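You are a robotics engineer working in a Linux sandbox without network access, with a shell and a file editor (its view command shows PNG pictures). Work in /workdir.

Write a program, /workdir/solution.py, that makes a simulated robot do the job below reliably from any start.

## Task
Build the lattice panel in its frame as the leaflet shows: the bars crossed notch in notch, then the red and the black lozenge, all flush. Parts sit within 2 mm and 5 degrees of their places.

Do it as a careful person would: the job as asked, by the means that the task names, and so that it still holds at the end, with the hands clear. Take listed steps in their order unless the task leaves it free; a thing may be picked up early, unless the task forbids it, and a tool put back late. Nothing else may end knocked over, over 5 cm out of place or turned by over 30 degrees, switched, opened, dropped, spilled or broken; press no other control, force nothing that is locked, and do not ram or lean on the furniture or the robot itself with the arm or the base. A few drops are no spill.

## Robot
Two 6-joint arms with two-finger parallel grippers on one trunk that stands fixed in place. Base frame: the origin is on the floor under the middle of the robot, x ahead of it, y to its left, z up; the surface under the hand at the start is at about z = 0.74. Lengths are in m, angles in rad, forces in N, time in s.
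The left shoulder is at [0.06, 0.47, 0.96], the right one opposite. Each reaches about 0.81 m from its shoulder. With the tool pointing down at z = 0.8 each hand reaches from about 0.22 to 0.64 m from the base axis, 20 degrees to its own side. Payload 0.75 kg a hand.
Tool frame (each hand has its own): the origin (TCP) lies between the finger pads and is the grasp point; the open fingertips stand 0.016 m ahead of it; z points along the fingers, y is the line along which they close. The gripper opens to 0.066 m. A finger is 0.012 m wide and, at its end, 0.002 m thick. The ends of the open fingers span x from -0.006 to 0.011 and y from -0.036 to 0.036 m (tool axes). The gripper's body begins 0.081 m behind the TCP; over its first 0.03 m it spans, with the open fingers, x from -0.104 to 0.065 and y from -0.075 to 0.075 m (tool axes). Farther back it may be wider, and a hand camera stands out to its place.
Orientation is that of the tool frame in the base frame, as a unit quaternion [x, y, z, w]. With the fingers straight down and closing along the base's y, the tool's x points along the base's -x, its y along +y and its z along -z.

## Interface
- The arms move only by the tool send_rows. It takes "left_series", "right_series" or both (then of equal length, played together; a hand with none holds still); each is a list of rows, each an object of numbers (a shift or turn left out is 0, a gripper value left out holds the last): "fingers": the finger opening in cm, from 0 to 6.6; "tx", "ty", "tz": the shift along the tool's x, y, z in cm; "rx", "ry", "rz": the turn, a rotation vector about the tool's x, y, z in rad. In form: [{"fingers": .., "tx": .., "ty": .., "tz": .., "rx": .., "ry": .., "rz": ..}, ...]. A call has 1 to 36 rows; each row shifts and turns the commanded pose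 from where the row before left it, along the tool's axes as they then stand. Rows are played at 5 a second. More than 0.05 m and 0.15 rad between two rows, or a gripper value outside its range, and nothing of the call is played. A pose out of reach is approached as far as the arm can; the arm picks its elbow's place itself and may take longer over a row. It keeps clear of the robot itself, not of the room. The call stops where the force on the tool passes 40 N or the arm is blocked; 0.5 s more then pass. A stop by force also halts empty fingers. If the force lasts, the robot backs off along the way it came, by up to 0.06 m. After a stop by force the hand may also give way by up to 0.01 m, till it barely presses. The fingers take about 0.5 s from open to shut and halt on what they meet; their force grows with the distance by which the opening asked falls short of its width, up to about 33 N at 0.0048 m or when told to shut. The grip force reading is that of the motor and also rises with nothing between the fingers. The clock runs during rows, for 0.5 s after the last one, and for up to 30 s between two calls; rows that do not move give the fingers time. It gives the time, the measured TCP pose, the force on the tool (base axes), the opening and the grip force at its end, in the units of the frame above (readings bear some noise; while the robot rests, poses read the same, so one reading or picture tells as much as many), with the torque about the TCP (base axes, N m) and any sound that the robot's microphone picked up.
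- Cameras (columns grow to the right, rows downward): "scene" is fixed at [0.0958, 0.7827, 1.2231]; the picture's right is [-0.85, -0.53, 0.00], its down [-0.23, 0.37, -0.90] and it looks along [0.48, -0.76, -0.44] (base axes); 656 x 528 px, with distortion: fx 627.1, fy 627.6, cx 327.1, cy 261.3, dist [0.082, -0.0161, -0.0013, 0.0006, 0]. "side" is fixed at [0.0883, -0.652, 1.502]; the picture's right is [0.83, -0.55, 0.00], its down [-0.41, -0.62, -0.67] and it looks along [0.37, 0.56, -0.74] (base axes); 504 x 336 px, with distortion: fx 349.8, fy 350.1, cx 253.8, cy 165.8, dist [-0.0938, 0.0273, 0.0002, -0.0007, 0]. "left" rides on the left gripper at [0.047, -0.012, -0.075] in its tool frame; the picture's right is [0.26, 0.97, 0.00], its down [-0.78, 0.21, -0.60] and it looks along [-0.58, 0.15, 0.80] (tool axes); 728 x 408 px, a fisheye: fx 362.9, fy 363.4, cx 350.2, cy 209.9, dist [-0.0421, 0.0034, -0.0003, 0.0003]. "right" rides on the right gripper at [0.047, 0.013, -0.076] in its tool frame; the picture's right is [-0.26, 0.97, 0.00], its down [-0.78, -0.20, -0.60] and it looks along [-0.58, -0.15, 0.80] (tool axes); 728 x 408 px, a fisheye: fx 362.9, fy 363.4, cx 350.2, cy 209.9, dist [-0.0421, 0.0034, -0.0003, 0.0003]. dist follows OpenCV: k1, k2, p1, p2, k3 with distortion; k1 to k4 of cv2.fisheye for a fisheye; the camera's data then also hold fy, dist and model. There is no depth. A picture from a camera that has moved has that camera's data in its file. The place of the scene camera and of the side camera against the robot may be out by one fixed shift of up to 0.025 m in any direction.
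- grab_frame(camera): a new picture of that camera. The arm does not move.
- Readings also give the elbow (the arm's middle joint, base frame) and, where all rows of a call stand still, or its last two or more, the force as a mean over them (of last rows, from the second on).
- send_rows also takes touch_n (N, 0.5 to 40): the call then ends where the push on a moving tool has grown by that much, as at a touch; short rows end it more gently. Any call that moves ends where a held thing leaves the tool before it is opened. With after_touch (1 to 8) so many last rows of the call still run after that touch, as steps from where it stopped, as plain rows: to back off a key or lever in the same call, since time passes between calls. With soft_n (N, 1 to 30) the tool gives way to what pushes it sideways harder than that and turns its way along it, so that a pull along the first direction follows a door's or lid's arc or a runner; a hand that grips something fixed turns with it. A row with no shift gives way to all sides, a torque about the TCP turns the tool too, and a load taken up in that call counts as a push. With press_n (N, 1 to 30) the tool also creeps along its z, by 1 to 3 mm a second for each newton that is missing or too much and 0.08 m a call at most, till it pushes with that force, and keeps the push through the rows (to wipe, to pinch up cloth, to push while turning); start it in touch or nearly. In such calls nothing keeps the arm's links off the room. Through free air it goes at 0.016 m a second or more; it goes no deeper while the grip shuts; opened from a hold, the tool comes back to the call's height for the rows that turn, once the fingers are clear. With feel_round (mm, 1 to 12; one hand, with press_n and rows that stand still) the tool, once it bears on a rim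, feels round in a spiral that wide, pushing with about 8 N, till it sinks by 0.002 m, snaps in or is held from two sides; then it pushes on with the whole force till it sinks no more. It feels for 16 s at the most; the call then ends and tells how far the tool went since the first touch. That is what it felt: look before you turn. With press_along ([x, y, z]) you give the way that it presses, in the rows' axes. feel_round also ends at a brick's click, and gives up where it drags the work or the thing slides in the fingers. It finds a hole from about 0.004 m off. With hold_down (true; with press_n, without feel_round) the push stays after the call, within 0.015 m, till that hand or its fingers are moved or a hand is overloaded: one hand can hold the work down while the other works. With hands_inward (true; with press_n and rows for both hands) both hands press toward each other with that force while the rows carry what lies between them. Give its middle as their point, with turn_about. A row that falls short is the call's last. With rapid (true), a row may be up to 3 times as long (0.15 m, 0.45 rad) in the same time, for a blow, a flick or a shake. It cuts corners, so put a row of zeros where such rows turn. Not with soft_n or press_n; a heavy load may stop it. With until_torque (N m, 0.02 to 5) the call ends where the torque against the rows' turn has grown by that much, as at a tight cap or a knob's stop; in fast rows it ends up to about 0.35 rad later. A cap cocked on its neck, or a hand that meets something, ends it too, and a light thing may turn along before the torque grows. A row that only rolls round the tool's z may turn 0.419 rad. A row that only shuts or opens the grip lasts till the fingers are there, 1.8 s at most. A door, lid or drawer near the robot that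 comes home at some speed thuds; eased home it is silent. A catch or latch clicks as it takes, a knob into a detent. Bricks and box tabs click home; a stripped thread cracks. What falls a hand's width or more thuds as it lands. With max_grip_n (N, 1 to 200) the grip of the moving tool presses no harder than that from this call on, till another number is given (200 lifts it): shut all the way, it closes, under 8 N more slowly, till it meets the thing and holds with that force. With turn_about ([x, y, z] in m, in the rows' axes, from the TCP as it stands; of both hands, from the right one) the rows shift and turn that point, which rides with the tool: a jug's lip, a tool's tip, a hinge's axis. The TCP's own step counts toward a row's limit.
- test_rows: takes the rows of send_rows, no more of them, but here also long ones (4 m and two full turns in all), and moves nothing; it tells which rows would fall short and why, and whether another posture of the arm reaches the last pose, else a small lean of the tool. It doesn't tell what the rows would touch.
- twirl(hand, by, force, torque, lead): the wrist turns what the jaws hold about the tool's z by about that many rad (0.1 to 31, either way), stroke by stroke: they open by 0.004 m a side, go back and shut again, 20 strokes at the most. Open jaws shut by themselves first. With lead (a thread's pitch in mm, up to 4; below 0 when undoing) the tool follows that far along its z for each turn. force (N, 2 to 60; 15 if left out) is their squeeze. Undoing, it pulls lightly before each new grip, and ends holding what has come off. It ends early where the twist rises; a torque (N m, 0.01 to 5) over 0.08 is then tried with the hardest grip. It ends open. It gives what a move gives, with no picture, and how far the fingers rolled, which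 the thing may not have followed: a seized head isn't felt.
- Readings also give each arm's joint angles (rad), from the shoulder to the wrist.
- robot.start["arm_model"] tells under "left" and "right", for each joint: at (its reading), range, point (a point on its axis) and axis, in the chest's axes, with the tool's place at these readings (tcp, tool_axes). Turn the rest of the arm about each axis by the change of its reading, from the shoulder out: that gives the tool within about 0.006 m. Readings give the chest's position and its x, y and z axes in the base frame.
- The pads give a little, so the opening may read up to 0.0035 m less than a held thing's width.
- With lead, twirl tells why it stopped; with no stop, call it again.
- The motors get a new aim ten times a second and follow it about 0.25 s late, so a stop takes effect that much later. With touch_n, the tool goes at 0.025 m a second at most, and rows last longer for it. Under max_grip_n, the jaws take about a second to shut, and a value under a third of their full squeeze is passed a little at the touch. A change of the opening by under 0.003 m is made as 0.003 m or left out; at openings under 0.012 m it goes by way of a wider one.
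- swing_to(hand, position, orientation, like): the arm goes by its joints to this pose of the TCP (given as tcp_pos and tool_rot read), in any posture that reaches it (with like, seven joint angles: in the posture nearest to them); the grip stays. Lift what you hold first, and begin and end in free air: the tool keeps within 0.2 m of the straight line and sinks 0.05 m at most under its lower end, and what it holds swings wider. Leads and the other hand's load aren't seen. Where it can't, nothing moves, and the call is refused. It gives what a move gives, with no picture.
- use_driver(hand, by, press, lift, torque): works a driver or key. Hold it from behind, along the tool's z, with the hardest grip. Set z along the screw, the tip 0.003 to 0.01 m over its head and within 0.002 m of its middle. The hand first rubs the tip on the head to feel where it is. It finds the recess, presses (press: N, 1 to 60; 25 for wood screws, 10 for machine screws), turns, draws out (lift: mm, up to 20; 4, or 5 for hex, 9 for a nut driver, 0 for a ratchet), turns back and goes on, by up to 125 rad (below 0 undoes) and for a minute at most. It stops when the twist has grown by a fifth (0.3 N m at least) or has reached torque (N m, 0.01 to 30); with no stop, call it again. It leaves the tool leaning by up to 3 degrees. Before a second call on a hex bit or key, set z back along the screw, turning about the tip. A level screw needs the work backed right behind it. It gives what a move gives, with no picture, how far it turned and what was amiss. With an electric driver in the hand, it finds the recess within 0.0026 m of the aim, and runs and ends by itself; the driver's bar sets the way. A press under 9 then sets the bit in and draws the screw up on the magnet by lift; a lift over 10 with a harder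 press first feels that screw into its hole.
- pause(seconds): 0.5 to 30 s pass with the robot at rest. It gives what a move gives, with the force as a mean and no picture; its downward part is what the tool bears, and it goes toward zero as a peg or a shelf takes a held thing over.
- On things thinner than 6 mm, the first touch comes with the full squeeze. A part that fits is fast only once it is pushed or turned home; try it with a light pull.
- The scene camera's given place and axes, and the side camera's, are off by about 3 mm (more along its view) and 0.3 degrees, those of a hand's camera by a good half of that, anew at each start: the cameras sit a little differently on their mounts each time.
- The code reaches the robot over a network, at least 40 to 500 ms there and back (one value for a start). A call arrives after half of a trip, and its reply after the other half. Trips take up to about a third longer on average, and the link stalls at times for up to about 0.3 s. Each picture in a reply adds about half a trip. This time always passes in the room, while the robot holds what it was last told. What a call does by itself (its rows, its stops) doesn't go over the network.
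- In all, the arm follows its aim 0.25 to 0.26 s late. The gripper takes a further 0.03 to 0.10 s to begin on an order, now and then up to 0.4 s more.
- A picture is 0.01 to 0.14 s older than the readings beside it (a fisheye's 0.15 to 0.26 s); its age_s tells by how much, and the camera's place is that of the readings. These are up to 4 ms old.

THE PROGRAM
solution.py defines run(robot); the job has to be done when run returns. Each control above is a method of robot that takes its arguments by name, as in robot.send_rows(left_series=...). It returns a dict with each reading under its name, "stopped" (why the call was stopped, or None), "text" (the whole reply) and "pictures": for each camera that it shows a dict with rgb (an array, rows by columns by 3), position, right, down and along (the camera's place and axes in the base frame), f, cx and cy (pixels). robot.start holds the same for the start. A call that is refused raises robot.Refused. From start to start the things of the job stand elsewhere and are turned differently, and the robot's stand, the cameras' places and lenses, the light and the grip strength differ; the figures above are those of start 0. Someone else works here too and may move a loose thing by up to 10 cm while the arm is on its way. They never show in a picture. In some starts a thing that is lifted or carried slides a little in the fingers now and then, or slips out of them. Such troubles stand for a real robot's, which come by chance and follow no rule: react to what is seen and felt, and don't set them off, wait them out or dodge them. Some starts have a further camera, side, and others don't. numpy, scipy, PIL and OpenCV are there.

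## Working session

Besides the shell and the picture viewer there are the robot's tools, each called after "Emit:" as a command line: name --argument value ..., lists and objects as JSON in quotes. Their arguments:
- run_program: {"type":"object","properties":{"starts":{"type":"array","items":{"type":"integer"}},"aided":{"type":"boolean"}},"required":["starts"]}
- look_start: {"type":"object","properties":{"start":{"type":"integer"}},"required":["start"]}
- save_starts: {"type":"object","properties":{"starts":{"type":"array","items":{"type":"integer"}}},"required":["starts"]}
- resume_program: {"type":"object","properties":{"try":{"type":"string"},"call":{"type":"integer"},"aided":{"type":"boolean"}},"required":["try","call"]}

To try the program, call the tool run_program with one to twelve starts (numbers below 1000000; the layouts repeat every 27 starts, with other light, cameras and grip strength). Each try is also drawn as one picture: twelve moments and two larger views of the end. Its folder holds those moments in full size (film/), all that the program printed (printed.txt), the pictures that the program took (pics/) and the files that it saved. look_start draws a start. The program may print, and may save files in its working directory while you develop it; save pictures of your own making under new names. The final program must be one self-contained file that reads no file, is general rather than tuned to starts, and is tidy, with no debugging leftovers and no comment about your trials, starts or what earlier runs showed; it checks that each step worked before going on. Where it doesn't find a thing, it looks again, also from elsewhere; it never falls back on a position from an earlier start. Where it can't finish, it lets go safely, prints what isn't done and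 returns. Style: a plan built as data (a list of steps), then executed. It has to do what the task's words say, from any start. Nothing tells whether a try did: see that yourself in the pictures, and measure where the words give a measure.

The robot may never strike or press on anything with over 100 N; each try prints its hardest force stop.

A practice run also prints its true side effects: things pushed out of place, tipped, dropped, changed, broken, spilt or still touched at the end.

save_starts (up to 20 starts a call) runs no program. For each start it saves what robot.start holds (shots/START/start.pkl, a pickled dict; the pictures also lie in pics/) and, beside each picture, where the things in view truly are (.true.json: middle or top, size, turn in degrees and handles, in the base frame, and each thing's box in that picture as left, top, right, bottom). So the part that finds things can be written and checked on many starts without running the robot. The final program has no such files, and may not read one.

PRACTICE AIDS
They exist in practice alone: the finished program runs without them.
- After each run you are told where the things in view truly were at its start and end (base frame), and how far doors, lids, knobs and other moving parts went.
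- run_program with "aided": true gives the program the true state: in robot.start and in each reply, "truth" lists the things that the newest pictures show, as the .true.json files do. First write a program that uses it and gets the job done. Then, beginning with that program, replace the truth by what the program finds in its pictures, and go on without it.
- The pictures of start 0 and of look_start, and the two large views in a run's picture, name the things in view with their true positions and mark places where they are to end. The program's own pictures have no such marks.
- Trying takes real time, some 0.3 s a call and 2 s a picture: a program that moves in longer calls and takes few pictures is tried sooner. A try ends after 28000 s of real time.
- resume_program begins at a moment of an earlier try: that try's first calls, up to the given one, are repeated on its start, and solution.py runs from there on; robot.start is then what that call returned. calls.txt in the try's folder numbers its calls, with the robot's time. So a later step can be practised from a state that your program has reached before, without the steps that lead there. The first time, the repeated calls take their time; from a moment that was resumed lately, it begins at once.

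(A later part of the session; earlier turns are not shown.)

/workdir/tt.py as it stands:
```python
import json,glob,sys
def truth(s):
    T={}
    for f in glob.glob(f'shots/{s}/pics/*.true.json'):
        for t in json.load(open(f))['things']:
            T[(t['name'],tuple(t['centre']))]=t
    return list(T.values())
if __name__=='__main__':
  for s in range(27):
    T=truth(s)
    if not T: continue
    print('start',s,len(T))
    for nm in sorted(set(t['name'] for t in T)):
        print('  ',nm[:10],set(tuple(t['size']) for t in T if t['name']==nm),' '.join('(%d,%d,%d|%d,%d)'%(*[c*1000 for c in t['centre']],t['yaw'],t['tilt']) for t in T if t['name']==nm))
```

View /workdir/v/b.png

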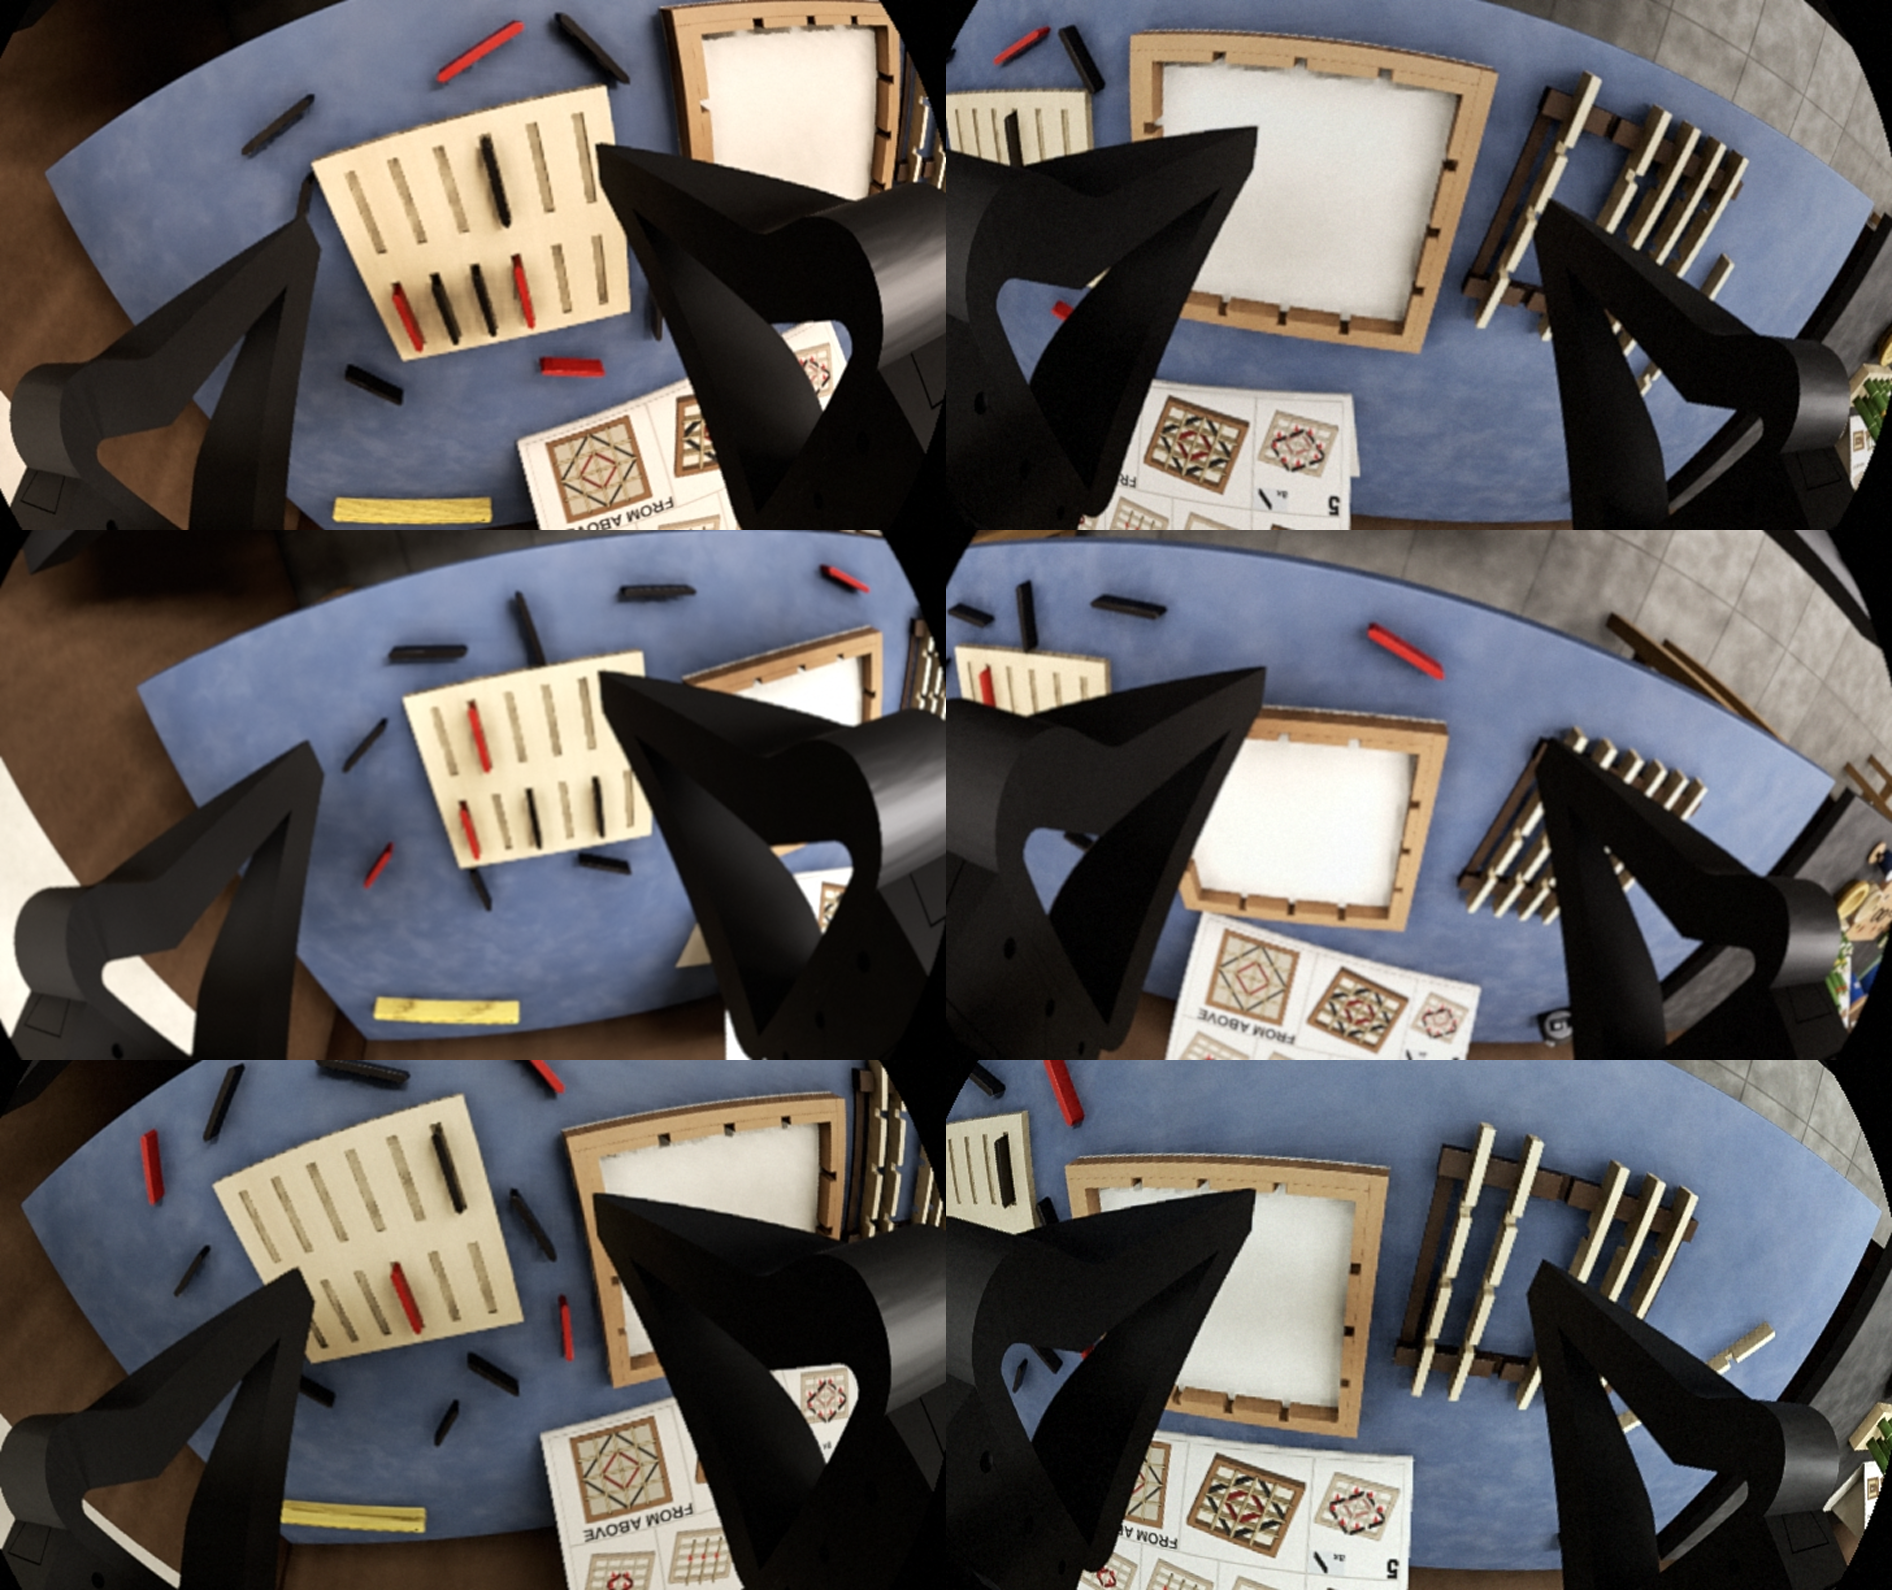

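```bash
cd /workdir; python3 tt.py | sed -n '/start 20/,$p'; python3 -c "
import cv2
import numpy as np
ims=[cv2.imread(f'shots/{i}/pics/000_{c}.png') for i in (6,11,13,15,16,18) for c in ('right','left')]
cv2.imwrite('v/b.png',np.vstack([np.hstack(ims[i*2:i*2+2]) for i in range(6)]))
"
```

```text
start 20 16
   black lacq {(0.069, 0.007, 0.019)} (307,-177,749|-109,0) (528,-352,749|-27,0) (308,-17,749|-76,0) (625,-90,749|66,0) (512,-115,755|0,0)
   lattice fr {(0.264, 0.264, 0.024)} (472,95,752|-91,0)
   notched la {(0.239, 0.008, 0.02)} (509,489,756|-20,180) (498,457,756|-20,180) (486,425,756|-20,180) (475,393,756|-20,0) (463,361,756|-20,0) (451,329,756|-20,0)
   red lacque {(0.069, 0.007, 0.019)} (408,-149,755|0,0) (491,-70,743|170,90) (667,-199,749|-104,0) (286,-297,749|-67,0)
start 21 16
   black lacq {(0.069, 0.007, 0.019)} (490,-171,743|-171,90) (653,-247,749|75,0) (327,-315,749|-113,0) (320,-389,749|-160,0) (322,-146,749|-103,0)
   lattice fr {(0.264, 0.264, 0.024)} (503,-1,752|-97,0)
   notched la {(0.239, 0.008, 0.02)} (515,402,756|16,180) (525,369,756|16,180) (534,337,756|16,180) (544,304,756|16,0) (553,271,756|16,0) (563,239,756|16,0)
   red lacque {(0.069, 0.007, 0.019)} (407,-182,749|178,0) (667,-430,749|142,0) (545,-485,749|23,0) (618,-363,749|151,0)
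start 22 16
   black lacq {(0.069, 0.007, 0.019)} (421,0,749|169,0) (318,-287,749|2,0) (629,-322,749|56,0) (443,-274,743|179,90) (639,-183,749|111,0)
   lattice fr {(0.264, 0.264, 0.024)} (468,164,752|-90,0)
   notched la {(0.239, 0.008, 0.02)} (562,527,756|-3,180) (560,493,756|-3,180) (558,459,756|-3,180) (556,425,756|-3,0) (554,391,756|-3,0) (552,357,756|-3,0)
   red lacque {(0.069, 0.007, 0.019)} (620,-69,749|-115,0) (370,-329,749|20,0) (294,43,749|65,0) (316,-140,749|-16,0)
start 23 16
   black lacq {(0.069, 0.007, 0.019)} (633,-447,749|-168,0) (300,-330,749|-53,0) (351,-529,749|-179,0) (522,-501,749|-23,0) (705,-395,749|15,0)
   lattice fr {(0.264, 0.264, 0.024)} (494,-64,752|92,0)
   notched la {(0.239, 0.008, 0.02)} (478,299,756|-10,180) (472,266,756|-10,180) (467,232,756|-10,180) (461,199,756|-10,0) (455,165,756|-10,0) (528,451,750|-9,0)
   red lacque {(0.069, 0.007, 0.019)} (408,-299,755|0,0) (408,-401,755|0,0) (568,-230,749|172,0) (682,-501,749|-149,0)
start 24 16
   black lacq {(0.069, 0.007, 0.019)} (458,-265,755|0,0) (537,-230,749|-177,0) (375,-362,749|47,0) (421,-551,749|36,0) (657,-396,749|141,0)
   lattice fr {(0.264, 0.264, 0.024)} (538,-30,752|-90,0)
   notched la {(0.239, 0.008, 0.02)} (562,337,756|9,180) (568,303,756|9,180) (574,270,756|9,180) (579,236,756|9,0) (585,203,756|9,0) (590,169,756|9,0)
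   red lacque {(0.069, 0.007, 0.019)} (358,-140,749|24,0) (669,-254,749|12,0) (606,-516,749|115,0) (661,-302,749|-4,0)
start 25 16
   black lacq {(0.069, 0.007, 0.019)} (408,-115,755|0,0) (393,-72,749|-158,0) (290,38,749|-77,0) (597,-346,749|-99,0) (300,-161,749|-35,0)
   lattice fr {(0.264, 0.264, 0.024)} (483,106,752|-92,0)
   notched la {(0.239, 0.008, 0.02)} (538,491,756|-28,180) (522,461,756|-28,180) (506,430,756|-28,180) (491,400,756|-28,0) (475,370,756|-28,0) (459,340,756|-28,0)
   red lacque {(0.069, 0.007, 0.019)} (627,-85,749|-168,0) (408,-251,755|0,0) (393,-404,749|-173,0) (512,-285,755|0,0)
start 26 16
   black lacq {(0.069, 0.007, 0.019)} (508,-265,755|0,0) (510,-502,749|-24,0) (388,-334,749|-103,0) (508,-435,755|0,0) (781,-397,749|40,0)
   lattice fr {(0.264, 0.264, 0.024)} (545,-43,752|-88,0)
   notched la {(0.239, 0.008, 0.02)} (614,335,756|-1,180) (614,301,756|-1,180) (613,267,756|-1,180) (649,439,750|3,0) (612,199,756|-1,0) (611,165,756|-1,0)
   red lacque {(0.069, 0.007, 0.019)} (518,-553,749|-18,0) (422,-225,749|27,0) (733,-285,749|69,0) (410,-436,749|-50,0)
```

View /workdir/v/b.png

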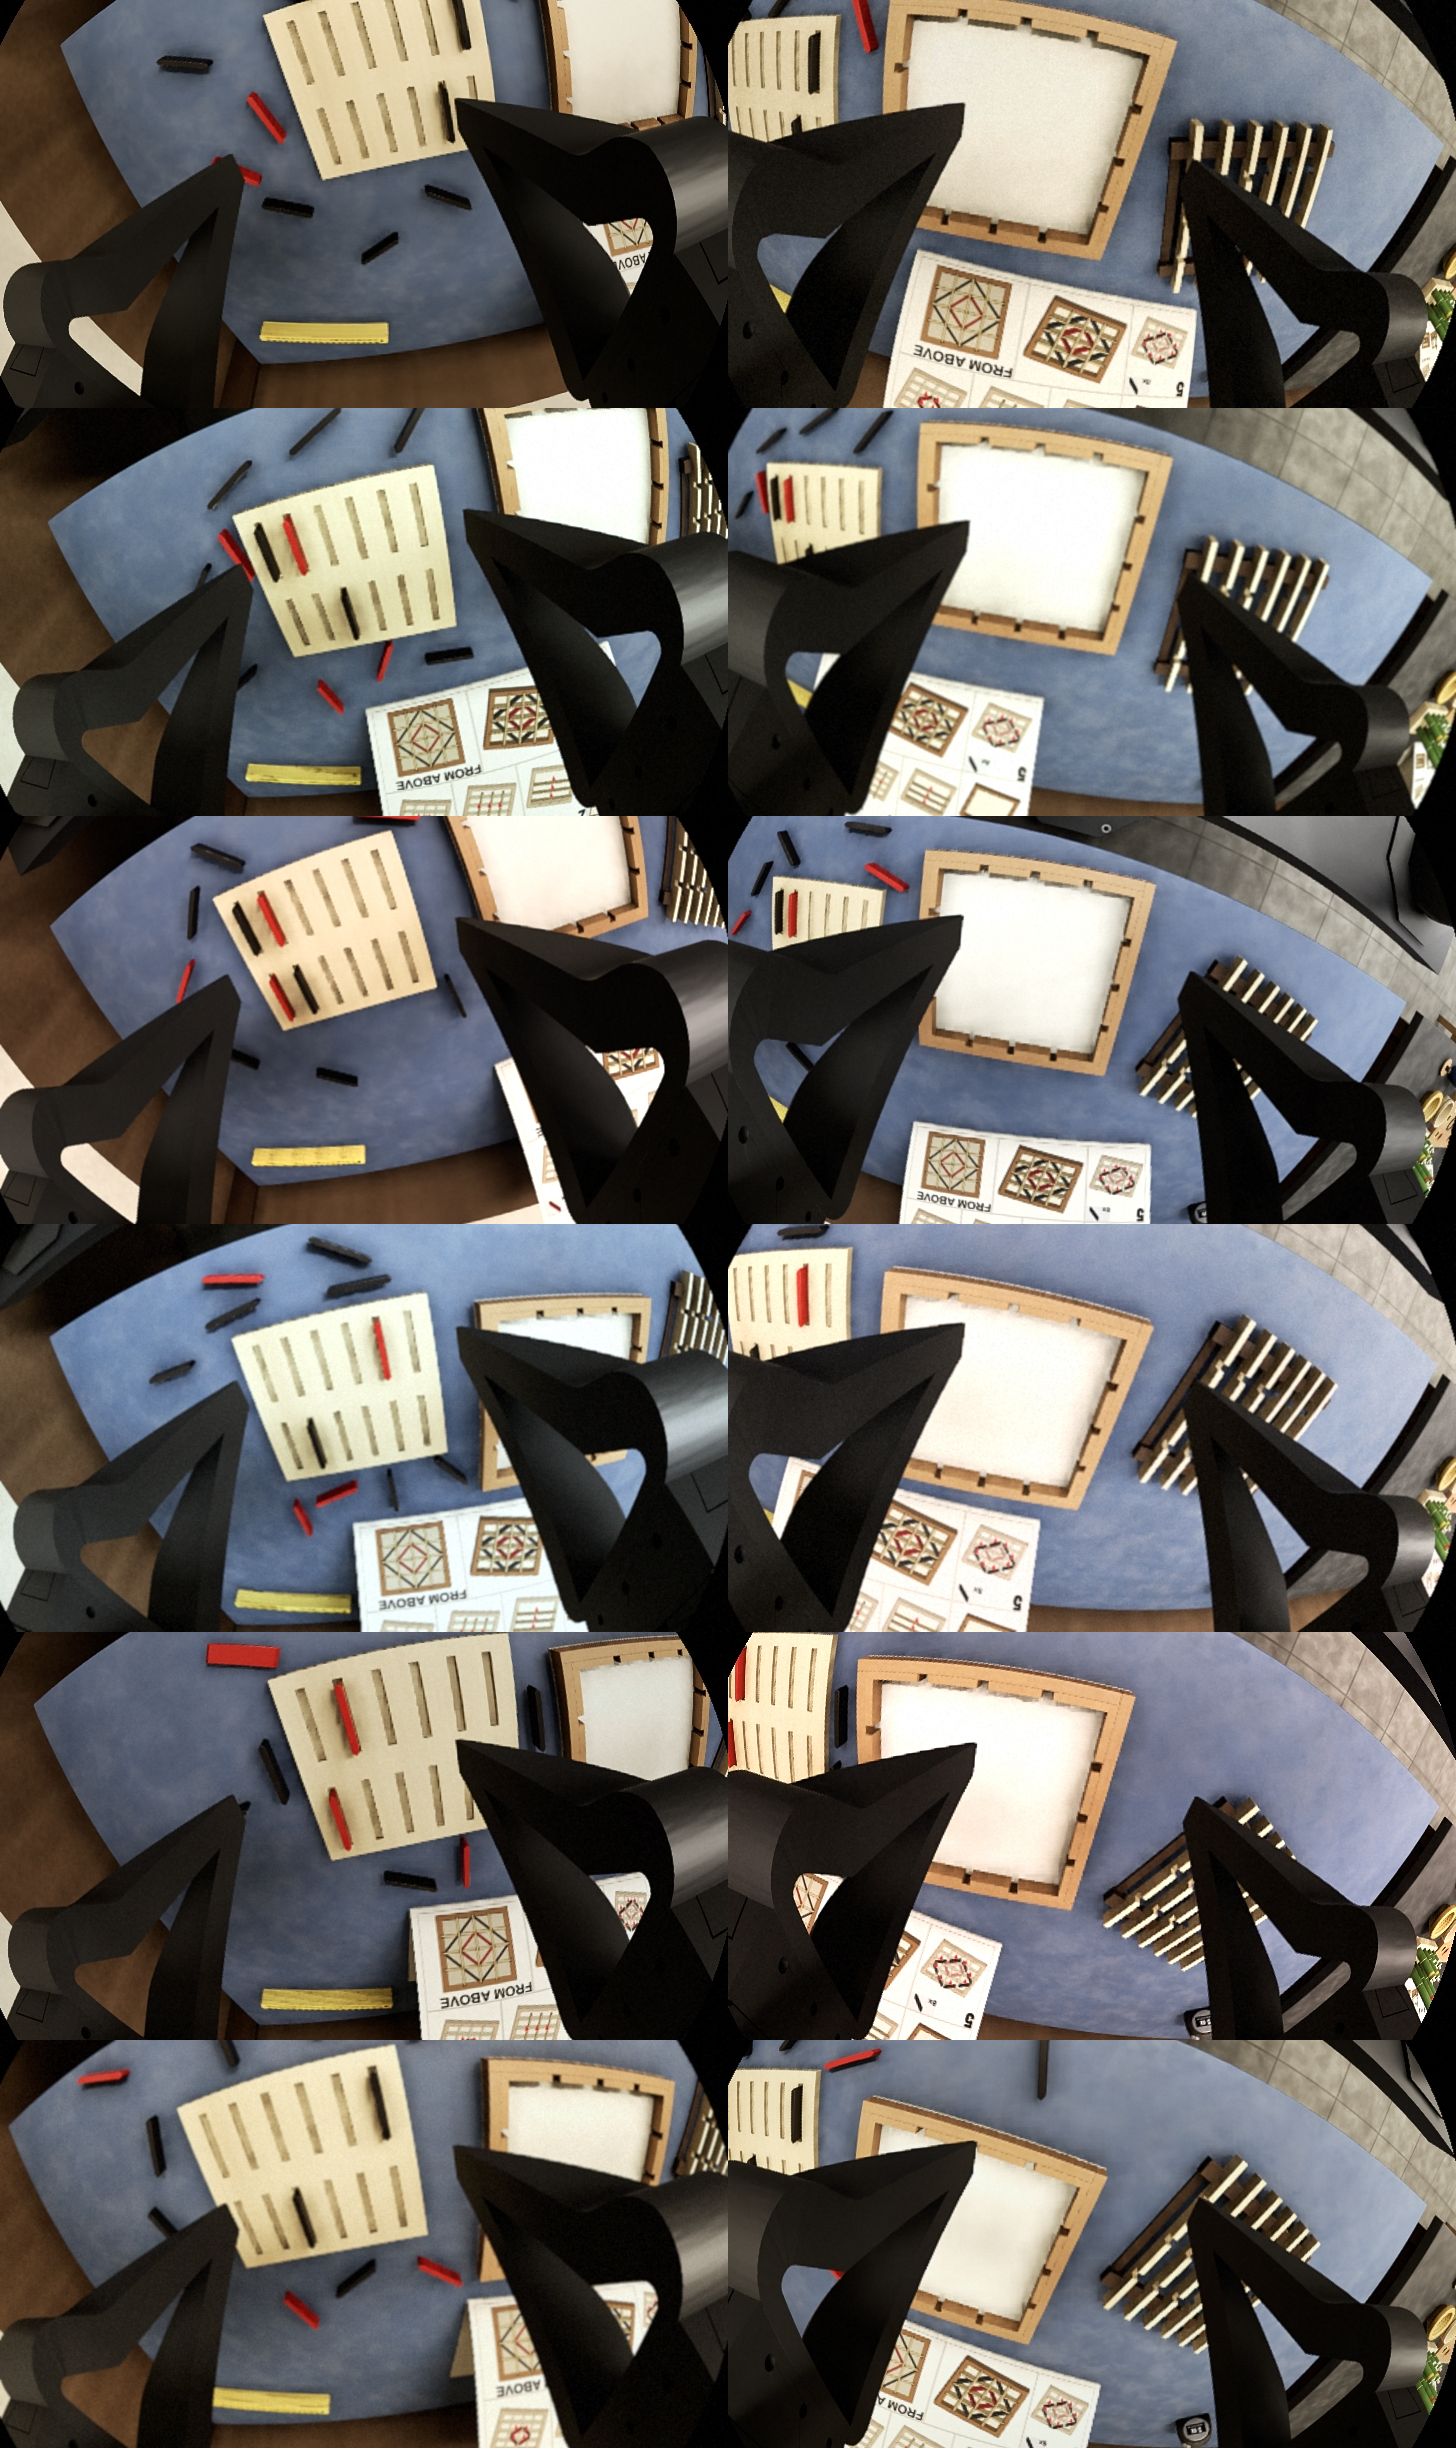

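Emit:
look_start --start 14

```text
clock: 0.0
left_tcp_pos: [0.3493, 0.0431, 0.9966]
left_tool_rot: [0.003, 1.0, 0.008, -0.005]
left_wrist_force: [0.1, 0.2, 0.0]
left_torque: [-0.02, -0.02, 0.02]
left_grip_width: 0.066
left_grip_force: 0.1
left_joint angles: [0.976, 0.607, 0.0, 0.881, 0.0, 1.67, 0.969]
left_elbow: [0.1841, 0.288, 1.1721]
right_tcp_pos: [0.3597, -0.2818, 1.0114]
right_tool_rot: [-0.001, 1.0, -0.004, -0.006]
right_wrist_force: [0.2, -0.1, 0.5]
right_torque: [0.03, 0.03, 0.02]
right_grip_width: 0.066
right_grip_force: 0.1
right_joint angles: [0.562, 0.005, 0.0, 1.73, 0.0, 1.422, 0.559]
right_elbow: [0.1109, -0.4381, 1.2601]
chest position: [0.0, -0.0001, 0.96]
chest axes: [[1.0, -0.0004, 0.0], [0.0004, 1.0, 0.0], [0.0, 0.0, 1.0]]
pictures: runs/003_start14/pics/000_scene.png, runs/003_start14/pics/000_right.png, runs/003_start14/pics/000_left.png, runs/003_start14/pics/000_side.png
```

View /workdir/runs/003_start14/pics/000_right.png

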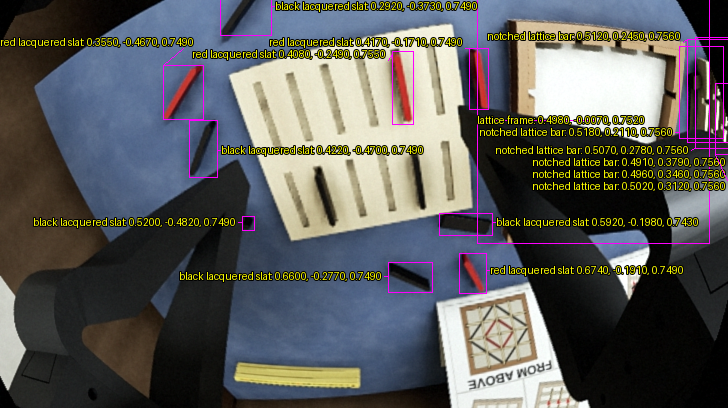

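```bash
cd /workdir; ls runs runs/*; python3 -c "
import pickle,numpy as np
for s in range(27):
    d=pickle.load(open(f'shots/{s}/start.pkl','rb'))
    P=d['pictures']
    print(s,d['left_tcp_pos'],d['right_tcp_pos'],d['chest position'],[ (c,round(P[c]['f']),round(P[c]['cx']),round(P[c]['cy']),P[c]['rgb'].shape[:2]) for c in P], P['scene']['position'], d['arm_model']['left']['point'][1])
"
```

```text
runs:
003_start14

runs/003_start14:
pics
0 [0.3466, 0.0616, 0.9993] [0.3632, -0.2909, 0.991] [-0.0001, 0.0001, 0.96] [('scene', 627, 327, 261, (528, 656)), ('right', 363, 350, 210, (408, 728)), ('left', 363, 350, 210, (408, 728)), ('side', 350, 254, 166, (336, 504))] [0.0958 0.7827 1.2231] [0.06, 0.47, 0.0]
1 [0.3262, 0.1344, 1.0096] [0.3589, -0.2133, 1.0654] [0.0, 0.0001, 0.96] [('scene', 705, 327, 261, (528, 656)), ('right', 363, 350, 210, (408, 728)), ('left', 363, 350, 210, (408, 728)), ('side', 281, 254, 166, (336, 504))] [0.3815 1.2842 1.2331] [0.06, 0.47, 0.0]
2 [0.3401, 0.0934, 0.9882] [0.3436, -0.2365, 1.0177] [0.0001, -0.0, 0.96] [('scene', 705, 327, 261, (528, 656)), ('right', 363, 350, 210, (408, 728)), ('left', 363, 350, 210, (408, 728)), ('side', 415, 254, 166, (336, 504))] [0.2224 0.9594 1.2149] [0.06, 0.47, 0.0]
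3 [0.3709, 0.1908, 1.002] [0.3214, -0.1451, 1.0009] [-0.0001, 0.0001, 0.96] [('scene', 705, 327, 261, (528, 656)), ('right', 363, 350, 210, (408, 728)), ('left', 363, 350, 210, (408, 728)), ('side', 306, 254, 166, (336, 504))] [-0.4049  0.8738  1.3792] [0.06, 0.47, 0.0]
4 [0.3498, 0.0447, 1.0183] [0.4085, -0.3221, 0.9869] [-0.0, -0.0001, 0.96] [('scene', 705, 327, 261, (528, 656)), ('right', 363, 350, 210, (408, 728)), ('left', 363, 350, 210, (408, 728)), ('side', 415, 254, 166, (336, 504))] [-0.8326  1.0334  1.4945] [0.06, 0.47, 0.0]
5 [0.3225, 0.1438, 1.0369] [0.3285, -0.1278, 0.9912] [0.0001, 0.0, 0.9598] [('scene', 705, 327, 261, (528, 656)), ('right', 363, 350, 210, (408, 728)), ('left', 363, 350, 210, (408, 728)), ('side', 306, 254, 166, (336, 504))] [-0.0319  1.2515  1.4032] [0.06, 0.47, 0.0]
6 [0.3478, 0.0572, 1.0051] [0.3943, -0.3166, 1.0497] [-0.0001, -0.0001, 0.9601] [('scene', 677, 327, 261, (528, 656)), ('right', 363, 350, 210, (408, 728)), ('left', 363, 350, 210, (408, 728)), ('side', 256, 254, 166, (336, 504))] [0.2044 0.8668 1.1098] [0.06, 0.47, 0.0]
7 [0.3936, 0.1366, 0.9518] [0.2618, -0.1209, 1.0765] [0.0, 0.0002, 0.9601] [('scene', 606, 327, 261, (528, 656)), ('right', 363, 350, 210, (408, 728)), ('left', 363, 350, 210, (408, 728)), ('side', 315, 254, 166, (336, 504))] [0.0971 0.7948 1.1439] [0.06, 0.47, 0.0]
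8 [0.3747, 0.1822, 0.9752] [0.3154, -0.1593, 1.0759] [0.0001, -0.0, 0.9598] [('scene', 616, 327, 261, (528, 656)), ('right', 363, 350, 210, (408, 728)), ('left', 363, 350, 210, (408, 728)), ('side', 415, 254, 166, (336, 504))] [0.2772 0.9671 1.1153] [0.06, 0.47, 0.0]
9 [0.3627, 0.2071, 1.0523] [0.3278, -0.1313, 1.0556] [0.0, 0.0001, 0.9599] [('scene', 672, 327, 261, (528, 656)), ('right', 363, 350, 210, (408, 728)), ('left', 363, 350, 210, (408, 728)), ('side', 415, 254, 166, (336, 504))] [0.4688 1.0569 1.0856] [0.06, 0.47, 0.0]
10 [0.3087, 0.1724, 1.0564] [0.3288, -0.1265, 1.0467] [0.0002, -0.0, 0.9602] [('scene', 604, 327, 261, (528, 656)), ('right', 363, 350, 210, (408, 728)), ('left', 363, 350, 210, (408, 728)), ('side', 415, 254, 166, (336, 504))] [0.4183 0.9826 1.2318] [0.06, 0.47, 0.0]
11 [0.3371, 0.1047, 1.0462] [0.3611, -0.2096, 1.0339] [-0.0, -0.0001, 0.9602] [('scene', 616, 327, 261, (528, 656)), ('right', 363, 350, 210, (408, 728)), ('left', 363, 350, 210, (408, 728)), ('side', 274, 254, 166, (336, 504))] [0.1224 0.8302 1.2003] [0.06, 0.47, 0.0]
12 [0.3383, 0.0986, 0.9985] [0.3787, -0.1728, 0.9766] [0.0001, -0.0001, 0.96] [('scene', 705, 327, 261, (528, 656)), ('right', 363, 350, 210, (408, 728)), ('left', 363, 350, 210, (408, 728)), ('side', 377, 254, 166, (336, 504))] [0.2231 1.2619 1.4101] [0.06, 0.47, 0.0]
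13 [0.2865, 0.0325, 1.0764] [0.3467, -0.2328, 1.0755] [0.0, -0.0003, 0.9601] [('scene', 535, 327, 261, (528, 656)), ('right', 363, 350, 210, (408, 728)), ('left', 363, 350, 210, (408, 728)), ('side', 415, 254, 166, (336, 504))] [0.8473 0.7267 1.3036] [0.06, 0.47, 0.0]
14 [0.3493, 0.0431, 0.9966] [0.3597, -0.2818, 1.0114] [0.0, -0.0001, 0.96] [('scene', 594, 327, 261, (528, 656)), ('right', 363, 350, 210, (408, 728)), ('left', 363, 350, 210, (408, 728)), ('side', 274, 254, 166, (336, 504))] [0.1498 0.799  1.2861] [0.06, 0.47, 0.0]
15 [0.3305, 0.1243, 1.0111] [0.3161, -0.1573, 1.0465] [-0.0, 0.0001, 0.9603] [('scene', 599, 327, 261, (528, 656)), ('right', 363, 350, 210, (408, 728)), ('left', 363, 350, 210, (408, 728)), ('side', 376, 254, 166, (336, 504))] [0.7206 0.9104 1.152 ] [0.06, 0.47, 0.0]
16 [0.3449, 0.0707, 0.9934] [0.3627, -0.3428, 0.9901] [-0.0, -0.0001, 0.9598] [('scene', 705, 327, 261, (528, 656)), ('right', 363, 350, 210, (408, 728)), ('left', 363, 350, 210, (408, 728)), ('side', 308, 254, 166, (336, 504))] [0.2196 1.2373 1.3762] [0.06, 0.47, 0.0]
17 [0.2791, 0.0731, 1.0799] [0.4247, -0.2818, 0.9767] [-0.0001, 0.0, 0.9601] [('scene', 563, 327, 261, (528, 656)), ('right', 363, 350, 210, (408, 728)), ('left', 363, 350, 210, (408, 728)), ('side', 415, 254, 166, (336, 504))] [0.0168 0.8826 1.1876] [0.06, 0.47, 0.0]
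18 [0.3198, 0.1501, 1.0079] [0.3725, -0.1874, 1.0095] [0.0002, -0.0, 0.96] [('scene', 585, 327, 261, (528, 656)), ('right', 363, 350, 210, (408, 728)), ('left', 363, 350, 210, (408, 728)), ('side', 280, 254, 166, (336, 504))] [0.165  0.9427 1.1318] [0.06, 0.47, 0.0]
19 [0.3818, 0.1683, 0.9784] [0.3307, -0.1237, 1.0474] [-0.0001, -0.0001, 0.96] [('scene', 705, 327, 261, (528, 656)), ('right', 363, 350, 210, (408, 728)), ('left', 363, 350, 210, (408, 728)), ('side', 415, 254, 166, (336, 504))] [-0.0769  1.2324  1.3451] [0.06, 0.47, 0.0]
20 [0.3178, 0.1552, 1.0315] [0.3347, -0.1109, 1.0454] [0.0, -0.0, 0.96] [('scene', 705, 327, 261, (528, 656)), ('right', 363, 350, 210, (408, 728)), ('left', 363, 350, 210, (408, 728)), ('side', 383, 254, 166, (336, 504))] [0.1811 1.3097 1.1121] [0.06, 0.47, 0.0]
21 [0.3483, 0.0493, 0.9748] [0.3534, -0.2229, 1.0674] [-0.0001, 0.0002, 0.9599] [('scene', 705, 327, 261, (528, 656)), ('right', 363, 350, 210, (408, 728)), ('left', 363, 350, 210, (408, 728)), ('side', 382, 254, 166, (336, 504))] [0.376  1.2155 1.2347] [0.06, 0.47, 0.0]
22 [0.3864, 0.1567, 0.9828] [0.3169, -0.1559, 1.069] [0.0001, 0.0001, 0.96] [('scene', 645, 327, 261, (528, 656)), ('right', 363, 350, 210, (408, 728)), ('left', 363, 350, 210, (408, 728)), ('side', 415, 254, 166, (336, 504))] [0.2939 1.0099 1.2561] [0.06, 0.47, 0.0]
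23 [0.3509, -0.0152, 0.951] [0.3846, -0.3228, 1.0019] [-0.0001, 0.0001, 0.96] [('scene', 705, 327, 261, (528, 656)), ('right', 363, 350, 210, (408, 728)), ('left', 363, 350, 210, (408, 728)), ('side', 269, 254, 166, (336, 504))] [-0.6255  1.8654  1.6198] [0.06, 0.47, 0.0]
24 [0.3432, 0.0793, 0.9854] [0.4627, -0.3585, 1.0176] [-0.0002, 0.0, 0.96] [('scene', 705, 327, 261, (528, 656)), ('right', 363, 350, 210, (408, 728)), ('left', 363, 350, 210, (408, 728)), ('side', 312, 254, 166, (336, 504))] [0.2958 1.142  1.1489] [0.06, 0.47, 0.0]
25 [0.3917, 0.1428, 0.9752] [0.3368, -0.103, 1.0445] [0.0001, 0.0, 0.9601] [('scene', 569, 327, 261, (528, 656)), ('right', 363, 350, 210, (408, 728)), ('left', 363, 350, 210, (408, 728)), ('side', 305, 254, 166, (336, 504))] [0.0789 0.9493 1.0735] [0.06, 0.47, 0.0]
26 [0.3425, 0.0839, 0.9744] [0.4309, -0.3281, 0.9751] [-0.0, 0.0001, 0.9602] [('scene', 614, 327, 261, (528, 656)), ('right', 363, 350, 210, (408, 728)), ('left', 363, 350, 210, (408, 728)), ('side', 298, 254, 166, (336, 504))] [0.4474 0.9238 1.1898] [0.06, 0.47, 0.0]
```

```bash
cd /workdir; cat > solution.py <<'E'
import time, pickle, numpy as np
from scipy.spatial.transform import Rotation as Rot

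def pose(r,h): return np.array(r[h+'_tcp_pos']), Rot.from_quat(r[h+'_tool_rot']).as_matrix()
def rows(p0,R0,p1,R1,fingers=None,step=0.03):
    rv=Rot.from_matrix(R0.T@R1).as_rotvec()
    n=max(1,int(np.ceil(max(np.linalg.norm(p1-p0)/step,np.linalg.norm(rv)/0.14))))
    out=[];R=R0
    for i in range(n):
        d=R.T@(p1-p0)/n*100
        row=dict(tx=d[0],ty=d[1],tz=d[2],rx=rv[0]/n,ry=rv[1]/n,rz=rv[2]/n)
        if fingers is not None: row['fingers']=fingers
        out.append({k:float(v) for k,v in row.items()});R=R@Rot.from_rotvec(rv/n).as_matrix()
    return out
DOWN=np.diag([-1.,1,-1])
def run(robot):
    print([a for a in dir(robot) if not a.startswith('__')])
    r=robot.start
    p,R=pose(r,'left')
    t=time.time()
    r=robot.send_rows(left_series=[{}]); print('zero',time.time()-t,r['text'],list(r['pictures']),list(r))
    tgt=np.array([0.42,0.06,0.87])
    t=time.time()
    print(robot.test_rows(left_series=rows(p,R,np.array([0.55,0,0.8]),DOWN))['text'])
    r=robot.send_rows(left_series=rows(p,R,tgt,DOWN,fingers=1.0)); print(time.time()-t,r['text'],list(r['pictures']))
    t=time.time()
    r=robot.grab_frame(camera='left'); print(time.time()-t,r['text'],list(r['pictures']))
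    for i in range(3):
        r=robot.send_rows(left_series=[{}]); print(r['clock'],r['left_tcp_pos'],r['left_tool_rot'])
    for d in ('tx','ty','tz'):
      for s in (0.05,-0.05):
        for i in range(8):
            r=robot.send_rows(left_series=[{d:s}]); print(d,s,r['clock'],r['left_tcp_pos'],r['left_tool_rot'],r['left_joint angles'],r['left_wrist_force'])
    r=robot.pause(seconds=1); print(r['text'])
    r=robot.send_rows(left_series=[{'tz':3},{'tz':2}]); print(r['text'])
    r=robot.grab_frame(camera='left')
    r=robot.grab_frame(camera='scene')
E
```

```text
(no output)
```

Emit:
run_program --starts '[0]' --aided true

```text
start 0: the program ran to its end; ended at 46 s after 59 calls; force stops 0; side effects: none; picture: runs/004_start0/film.png
truly, at the start (base frame, m): lattice frame middle [0.483, 0.0, 0.752], turned -88.0 degrees; notched lattice bar middle [0.458, 0.359, 0.756], turned -4.0 degrees; notched lattice bar middle [0.456, 0.325, 0.756], turned -4.0 degrees; notched lattice bar middle [0.454, 0.291, 0.756], turned -4.0 degrees; notched lattice bar middle [0.451, 0.257, 0.756], turned -4.0 degrees; notched lattice bar middle [0.565, 0.425, 0.75], turned 179.0 degrees; notched lattice bar middle [0.447, 0.189, 0.756], turned -4.0 degrees; red lacquered slat middle [0.361, -0.271, 0.749], turned -69.0 degrees; red lacquered slat middle [0.673, -0.252, 0.749], turned -112.0 degrees; red lacquered slat middle [0.562, -0.283, 0.755], turned 0.0 degrees; red lacquered slat middle [0.562, -0.385, 0.755], turned 0.0 degrees; black lacquered slat middle [0.368, -0.424, 0.749], turned -74.0 degrees; black lacquered slat middle [0.458, -0.283, 0.755], turned 0.0 degrees; black lacquered slat middle [0.376, -0.194, 0.749], turned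 34.0 degrees; black lacquered slat middle [0.443, -0.435, 0.749], turned 145.0 degrees; black lacquered slat middle [0.624, -0.163, 0.749], turned 180.0 degrees
truly, at the end (base frame, m): lattice frame middle [0.483, 0.0, 0.752], turned -88.0 degrees; notched lattice bar middle [0.458, 0.359, 0.756], turned -4.0 degrees; notched lattice bar middle [0.456, 0.325, 0.756], turned -4.0 degrees; notched lattice bar middle [0.454, 0.291, 0.756], turned -4.0 degrees; notched lattice bar middle [0.451, 0.257, 0.756], turned -4.0 degrees; notched lattice bar middle [0.565, 0.425, 0.75], turned 179.0 degrees; notched lattice bar middle [0.447, 0.189, 0.756], turned -4.0 degrees; red lacquered slat middle [0.361, -0.271, 0.749], turned -69.0 degrees; red lacquered slat middle [0.673, -0.252, 0.749], turned -112.0 degrees; red lacquered slat middle [0.562, -0.283, 0.755], turned 0.0 degrees; red lacquered slat middle [0.562, -0.385, 0.755], turned 0.0 degrees; black lacquered slat middle [0.368, -0.424, 0.749], turned -74.0 degrees; black lacquered slat middle [0.458, -0.283, 0.755], turned 0.0 degrees; black lacquered slat middle [0.376, -0.194, 0.749], turned 34.0 degrees; black lacquered slat middle [0.443, -0.435, 0.749], turned 145.0 degrees; black lacquered slat middle [0.624, -0.163, 0.749], turned 180.0 degrees
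]
tz -0.05 38.1 [0.4206, 0.0597, 0.8706] [-0.002, 1.0, -0.003, 0.0] [0.848, 0.773, 0.0, 1.009, 0.003, 1.356, 0.85] [-2.3, 2.3, 0.7]
tz -0.05 38.9 [0.4206, 0.0597, 0.8706] [-0.002, 1.0, -0.003, 0.0] [0.848, 0.773, 0.0, 1.009, 0.003, 1.356, 0.85] [-3.2, 3.9, -0.5]
tz -0.05 39.7 [0.4207, 0.0598, 0.8702] [-0.002, 1.0, -0.003, 0.0] [0.848, 0.773, 0.0, 1.009, 0.003, 1.356, 0.85] [-4.2, 4.6, -0.5]
tz -0.05 40.5 [0.4207, 0.0598, 0.8701] [-0.002, 1.0, -0.003, 0.0] [0.848, 0.773, 0.0, 1.009, 0.003, 1.356, 0.85] [-0.4, 0.4, 0.0]
tz -0.05 41.3 [0.4206, 0.0598, 0.8701] [-0.002, 1.0, -0.003, 0.0] [0.848, 0.773, 0.0, 1.009, 0.003, 1.356, 0.85] [-0.4, 0.3, 0.3]
tz -0.05 42.0 [0.4206, 0.0598, 0.87] [-0.002, 1.0, -0.003, 0.0] [0.848, 0.773, 0.0, 1.009, 0.003, 1.356, 0.85] [-0.6, 0.7, 0.1]
tz -0.05 42.8 [0.4202, 0.0602, 0.87] [-0.002, 1.0, -0.001, -0.001] [0.848, 0.775, 0.0, 1.009, 0.003, 1.36, 0.85] [-2.7, 2.5, -0.2]
clock: 44.4
left_tcp_pos: [0.4203, 0.0601, 0.8701]
left_tool_rot: [-0.002, 1.0, -0.001, -0.001]
left_wrist_force: [-1.2, 3.1, 0.0]
left_mean force: [-2.47, 2.74, -0.68]
left_torque: [-0.01, -0.02, 0.0]
left_grip_width: 0.0093
left_grip_force: 0.2
left_joint angles: [0.848, 0.775, 0.0, 1.007, 0.003, 1.36, 0.85]
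left_elbow: [0.2269, 0.2808, 1.1329]
right_tcp_pos: [0.3635, -0.2908, 0.9911]
right_tool_rot: [-0.001, 1.0, -0.004, -0.005]
right_wrist_force: [-0.2, -0.6, 0.8]
right_mean force: [-0.06, -0.11, -0.13]
right_torque: [-0.01, 0.02, -0.04]
right_grip_width: 0.066
right_grip_force: 0.1
right_joint angles: [0.534, 0.01, 0.0, 1.791, -0.002, 1.353, 0.532]
right_elbow: [0.114, -0.4381, 1.259]
chest position: [-0.0001, 0.0001, 0.96]
chest axes: [[1.0, 0.0, 0.0], [0.0, 1.0, 0.0], [0.0, 0.0, 1.0]]
clock: 45.4
left_tcp_pos: [0.4214, 0.0586, 0.8284]
left_tool_rot: [-0.002, 1.0, -0.005, 0.002]
left_wrist_force: [0.2, -0.6, 1.4]
left_torque: [0.06, 0.1, -0.01]
left_grip_width: 0.0093
left_grip_force: 0.1
left_joint angles: [0.848, 0.822, 0.0, 1.063, 0.003, 1.248, 0.85]
left_elbow: [0.2321, 0.275, 1.121]
right_tcp_pos: [0.3635, -0.2908, 0.9911]
right_tool_rot: [-0.001, 1.0, -0.004, -0.005]
right_wrist_force: [-0.7, -0.9, 0.4]
right_torque: [-0.02, 0.0, -0.01]
right_grip_width: 0.066
right_grip_force: 0.1
right_joint angles: [0.534, 0.01, 0.0, 1.791, -0.002, 1.353, 0.532]
right_elbow: [0.114, -0.4381, 1.259]
left joints allow a turn about the tool's z of: [3.84, -2.094]
chest position: [-0.0001, 0.0001, 0.96]
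chest axes: [[1.0, 0.0, 0.0], [0.0, 1.0, 0.0], [0.0, 0.0, 1.0]]
```

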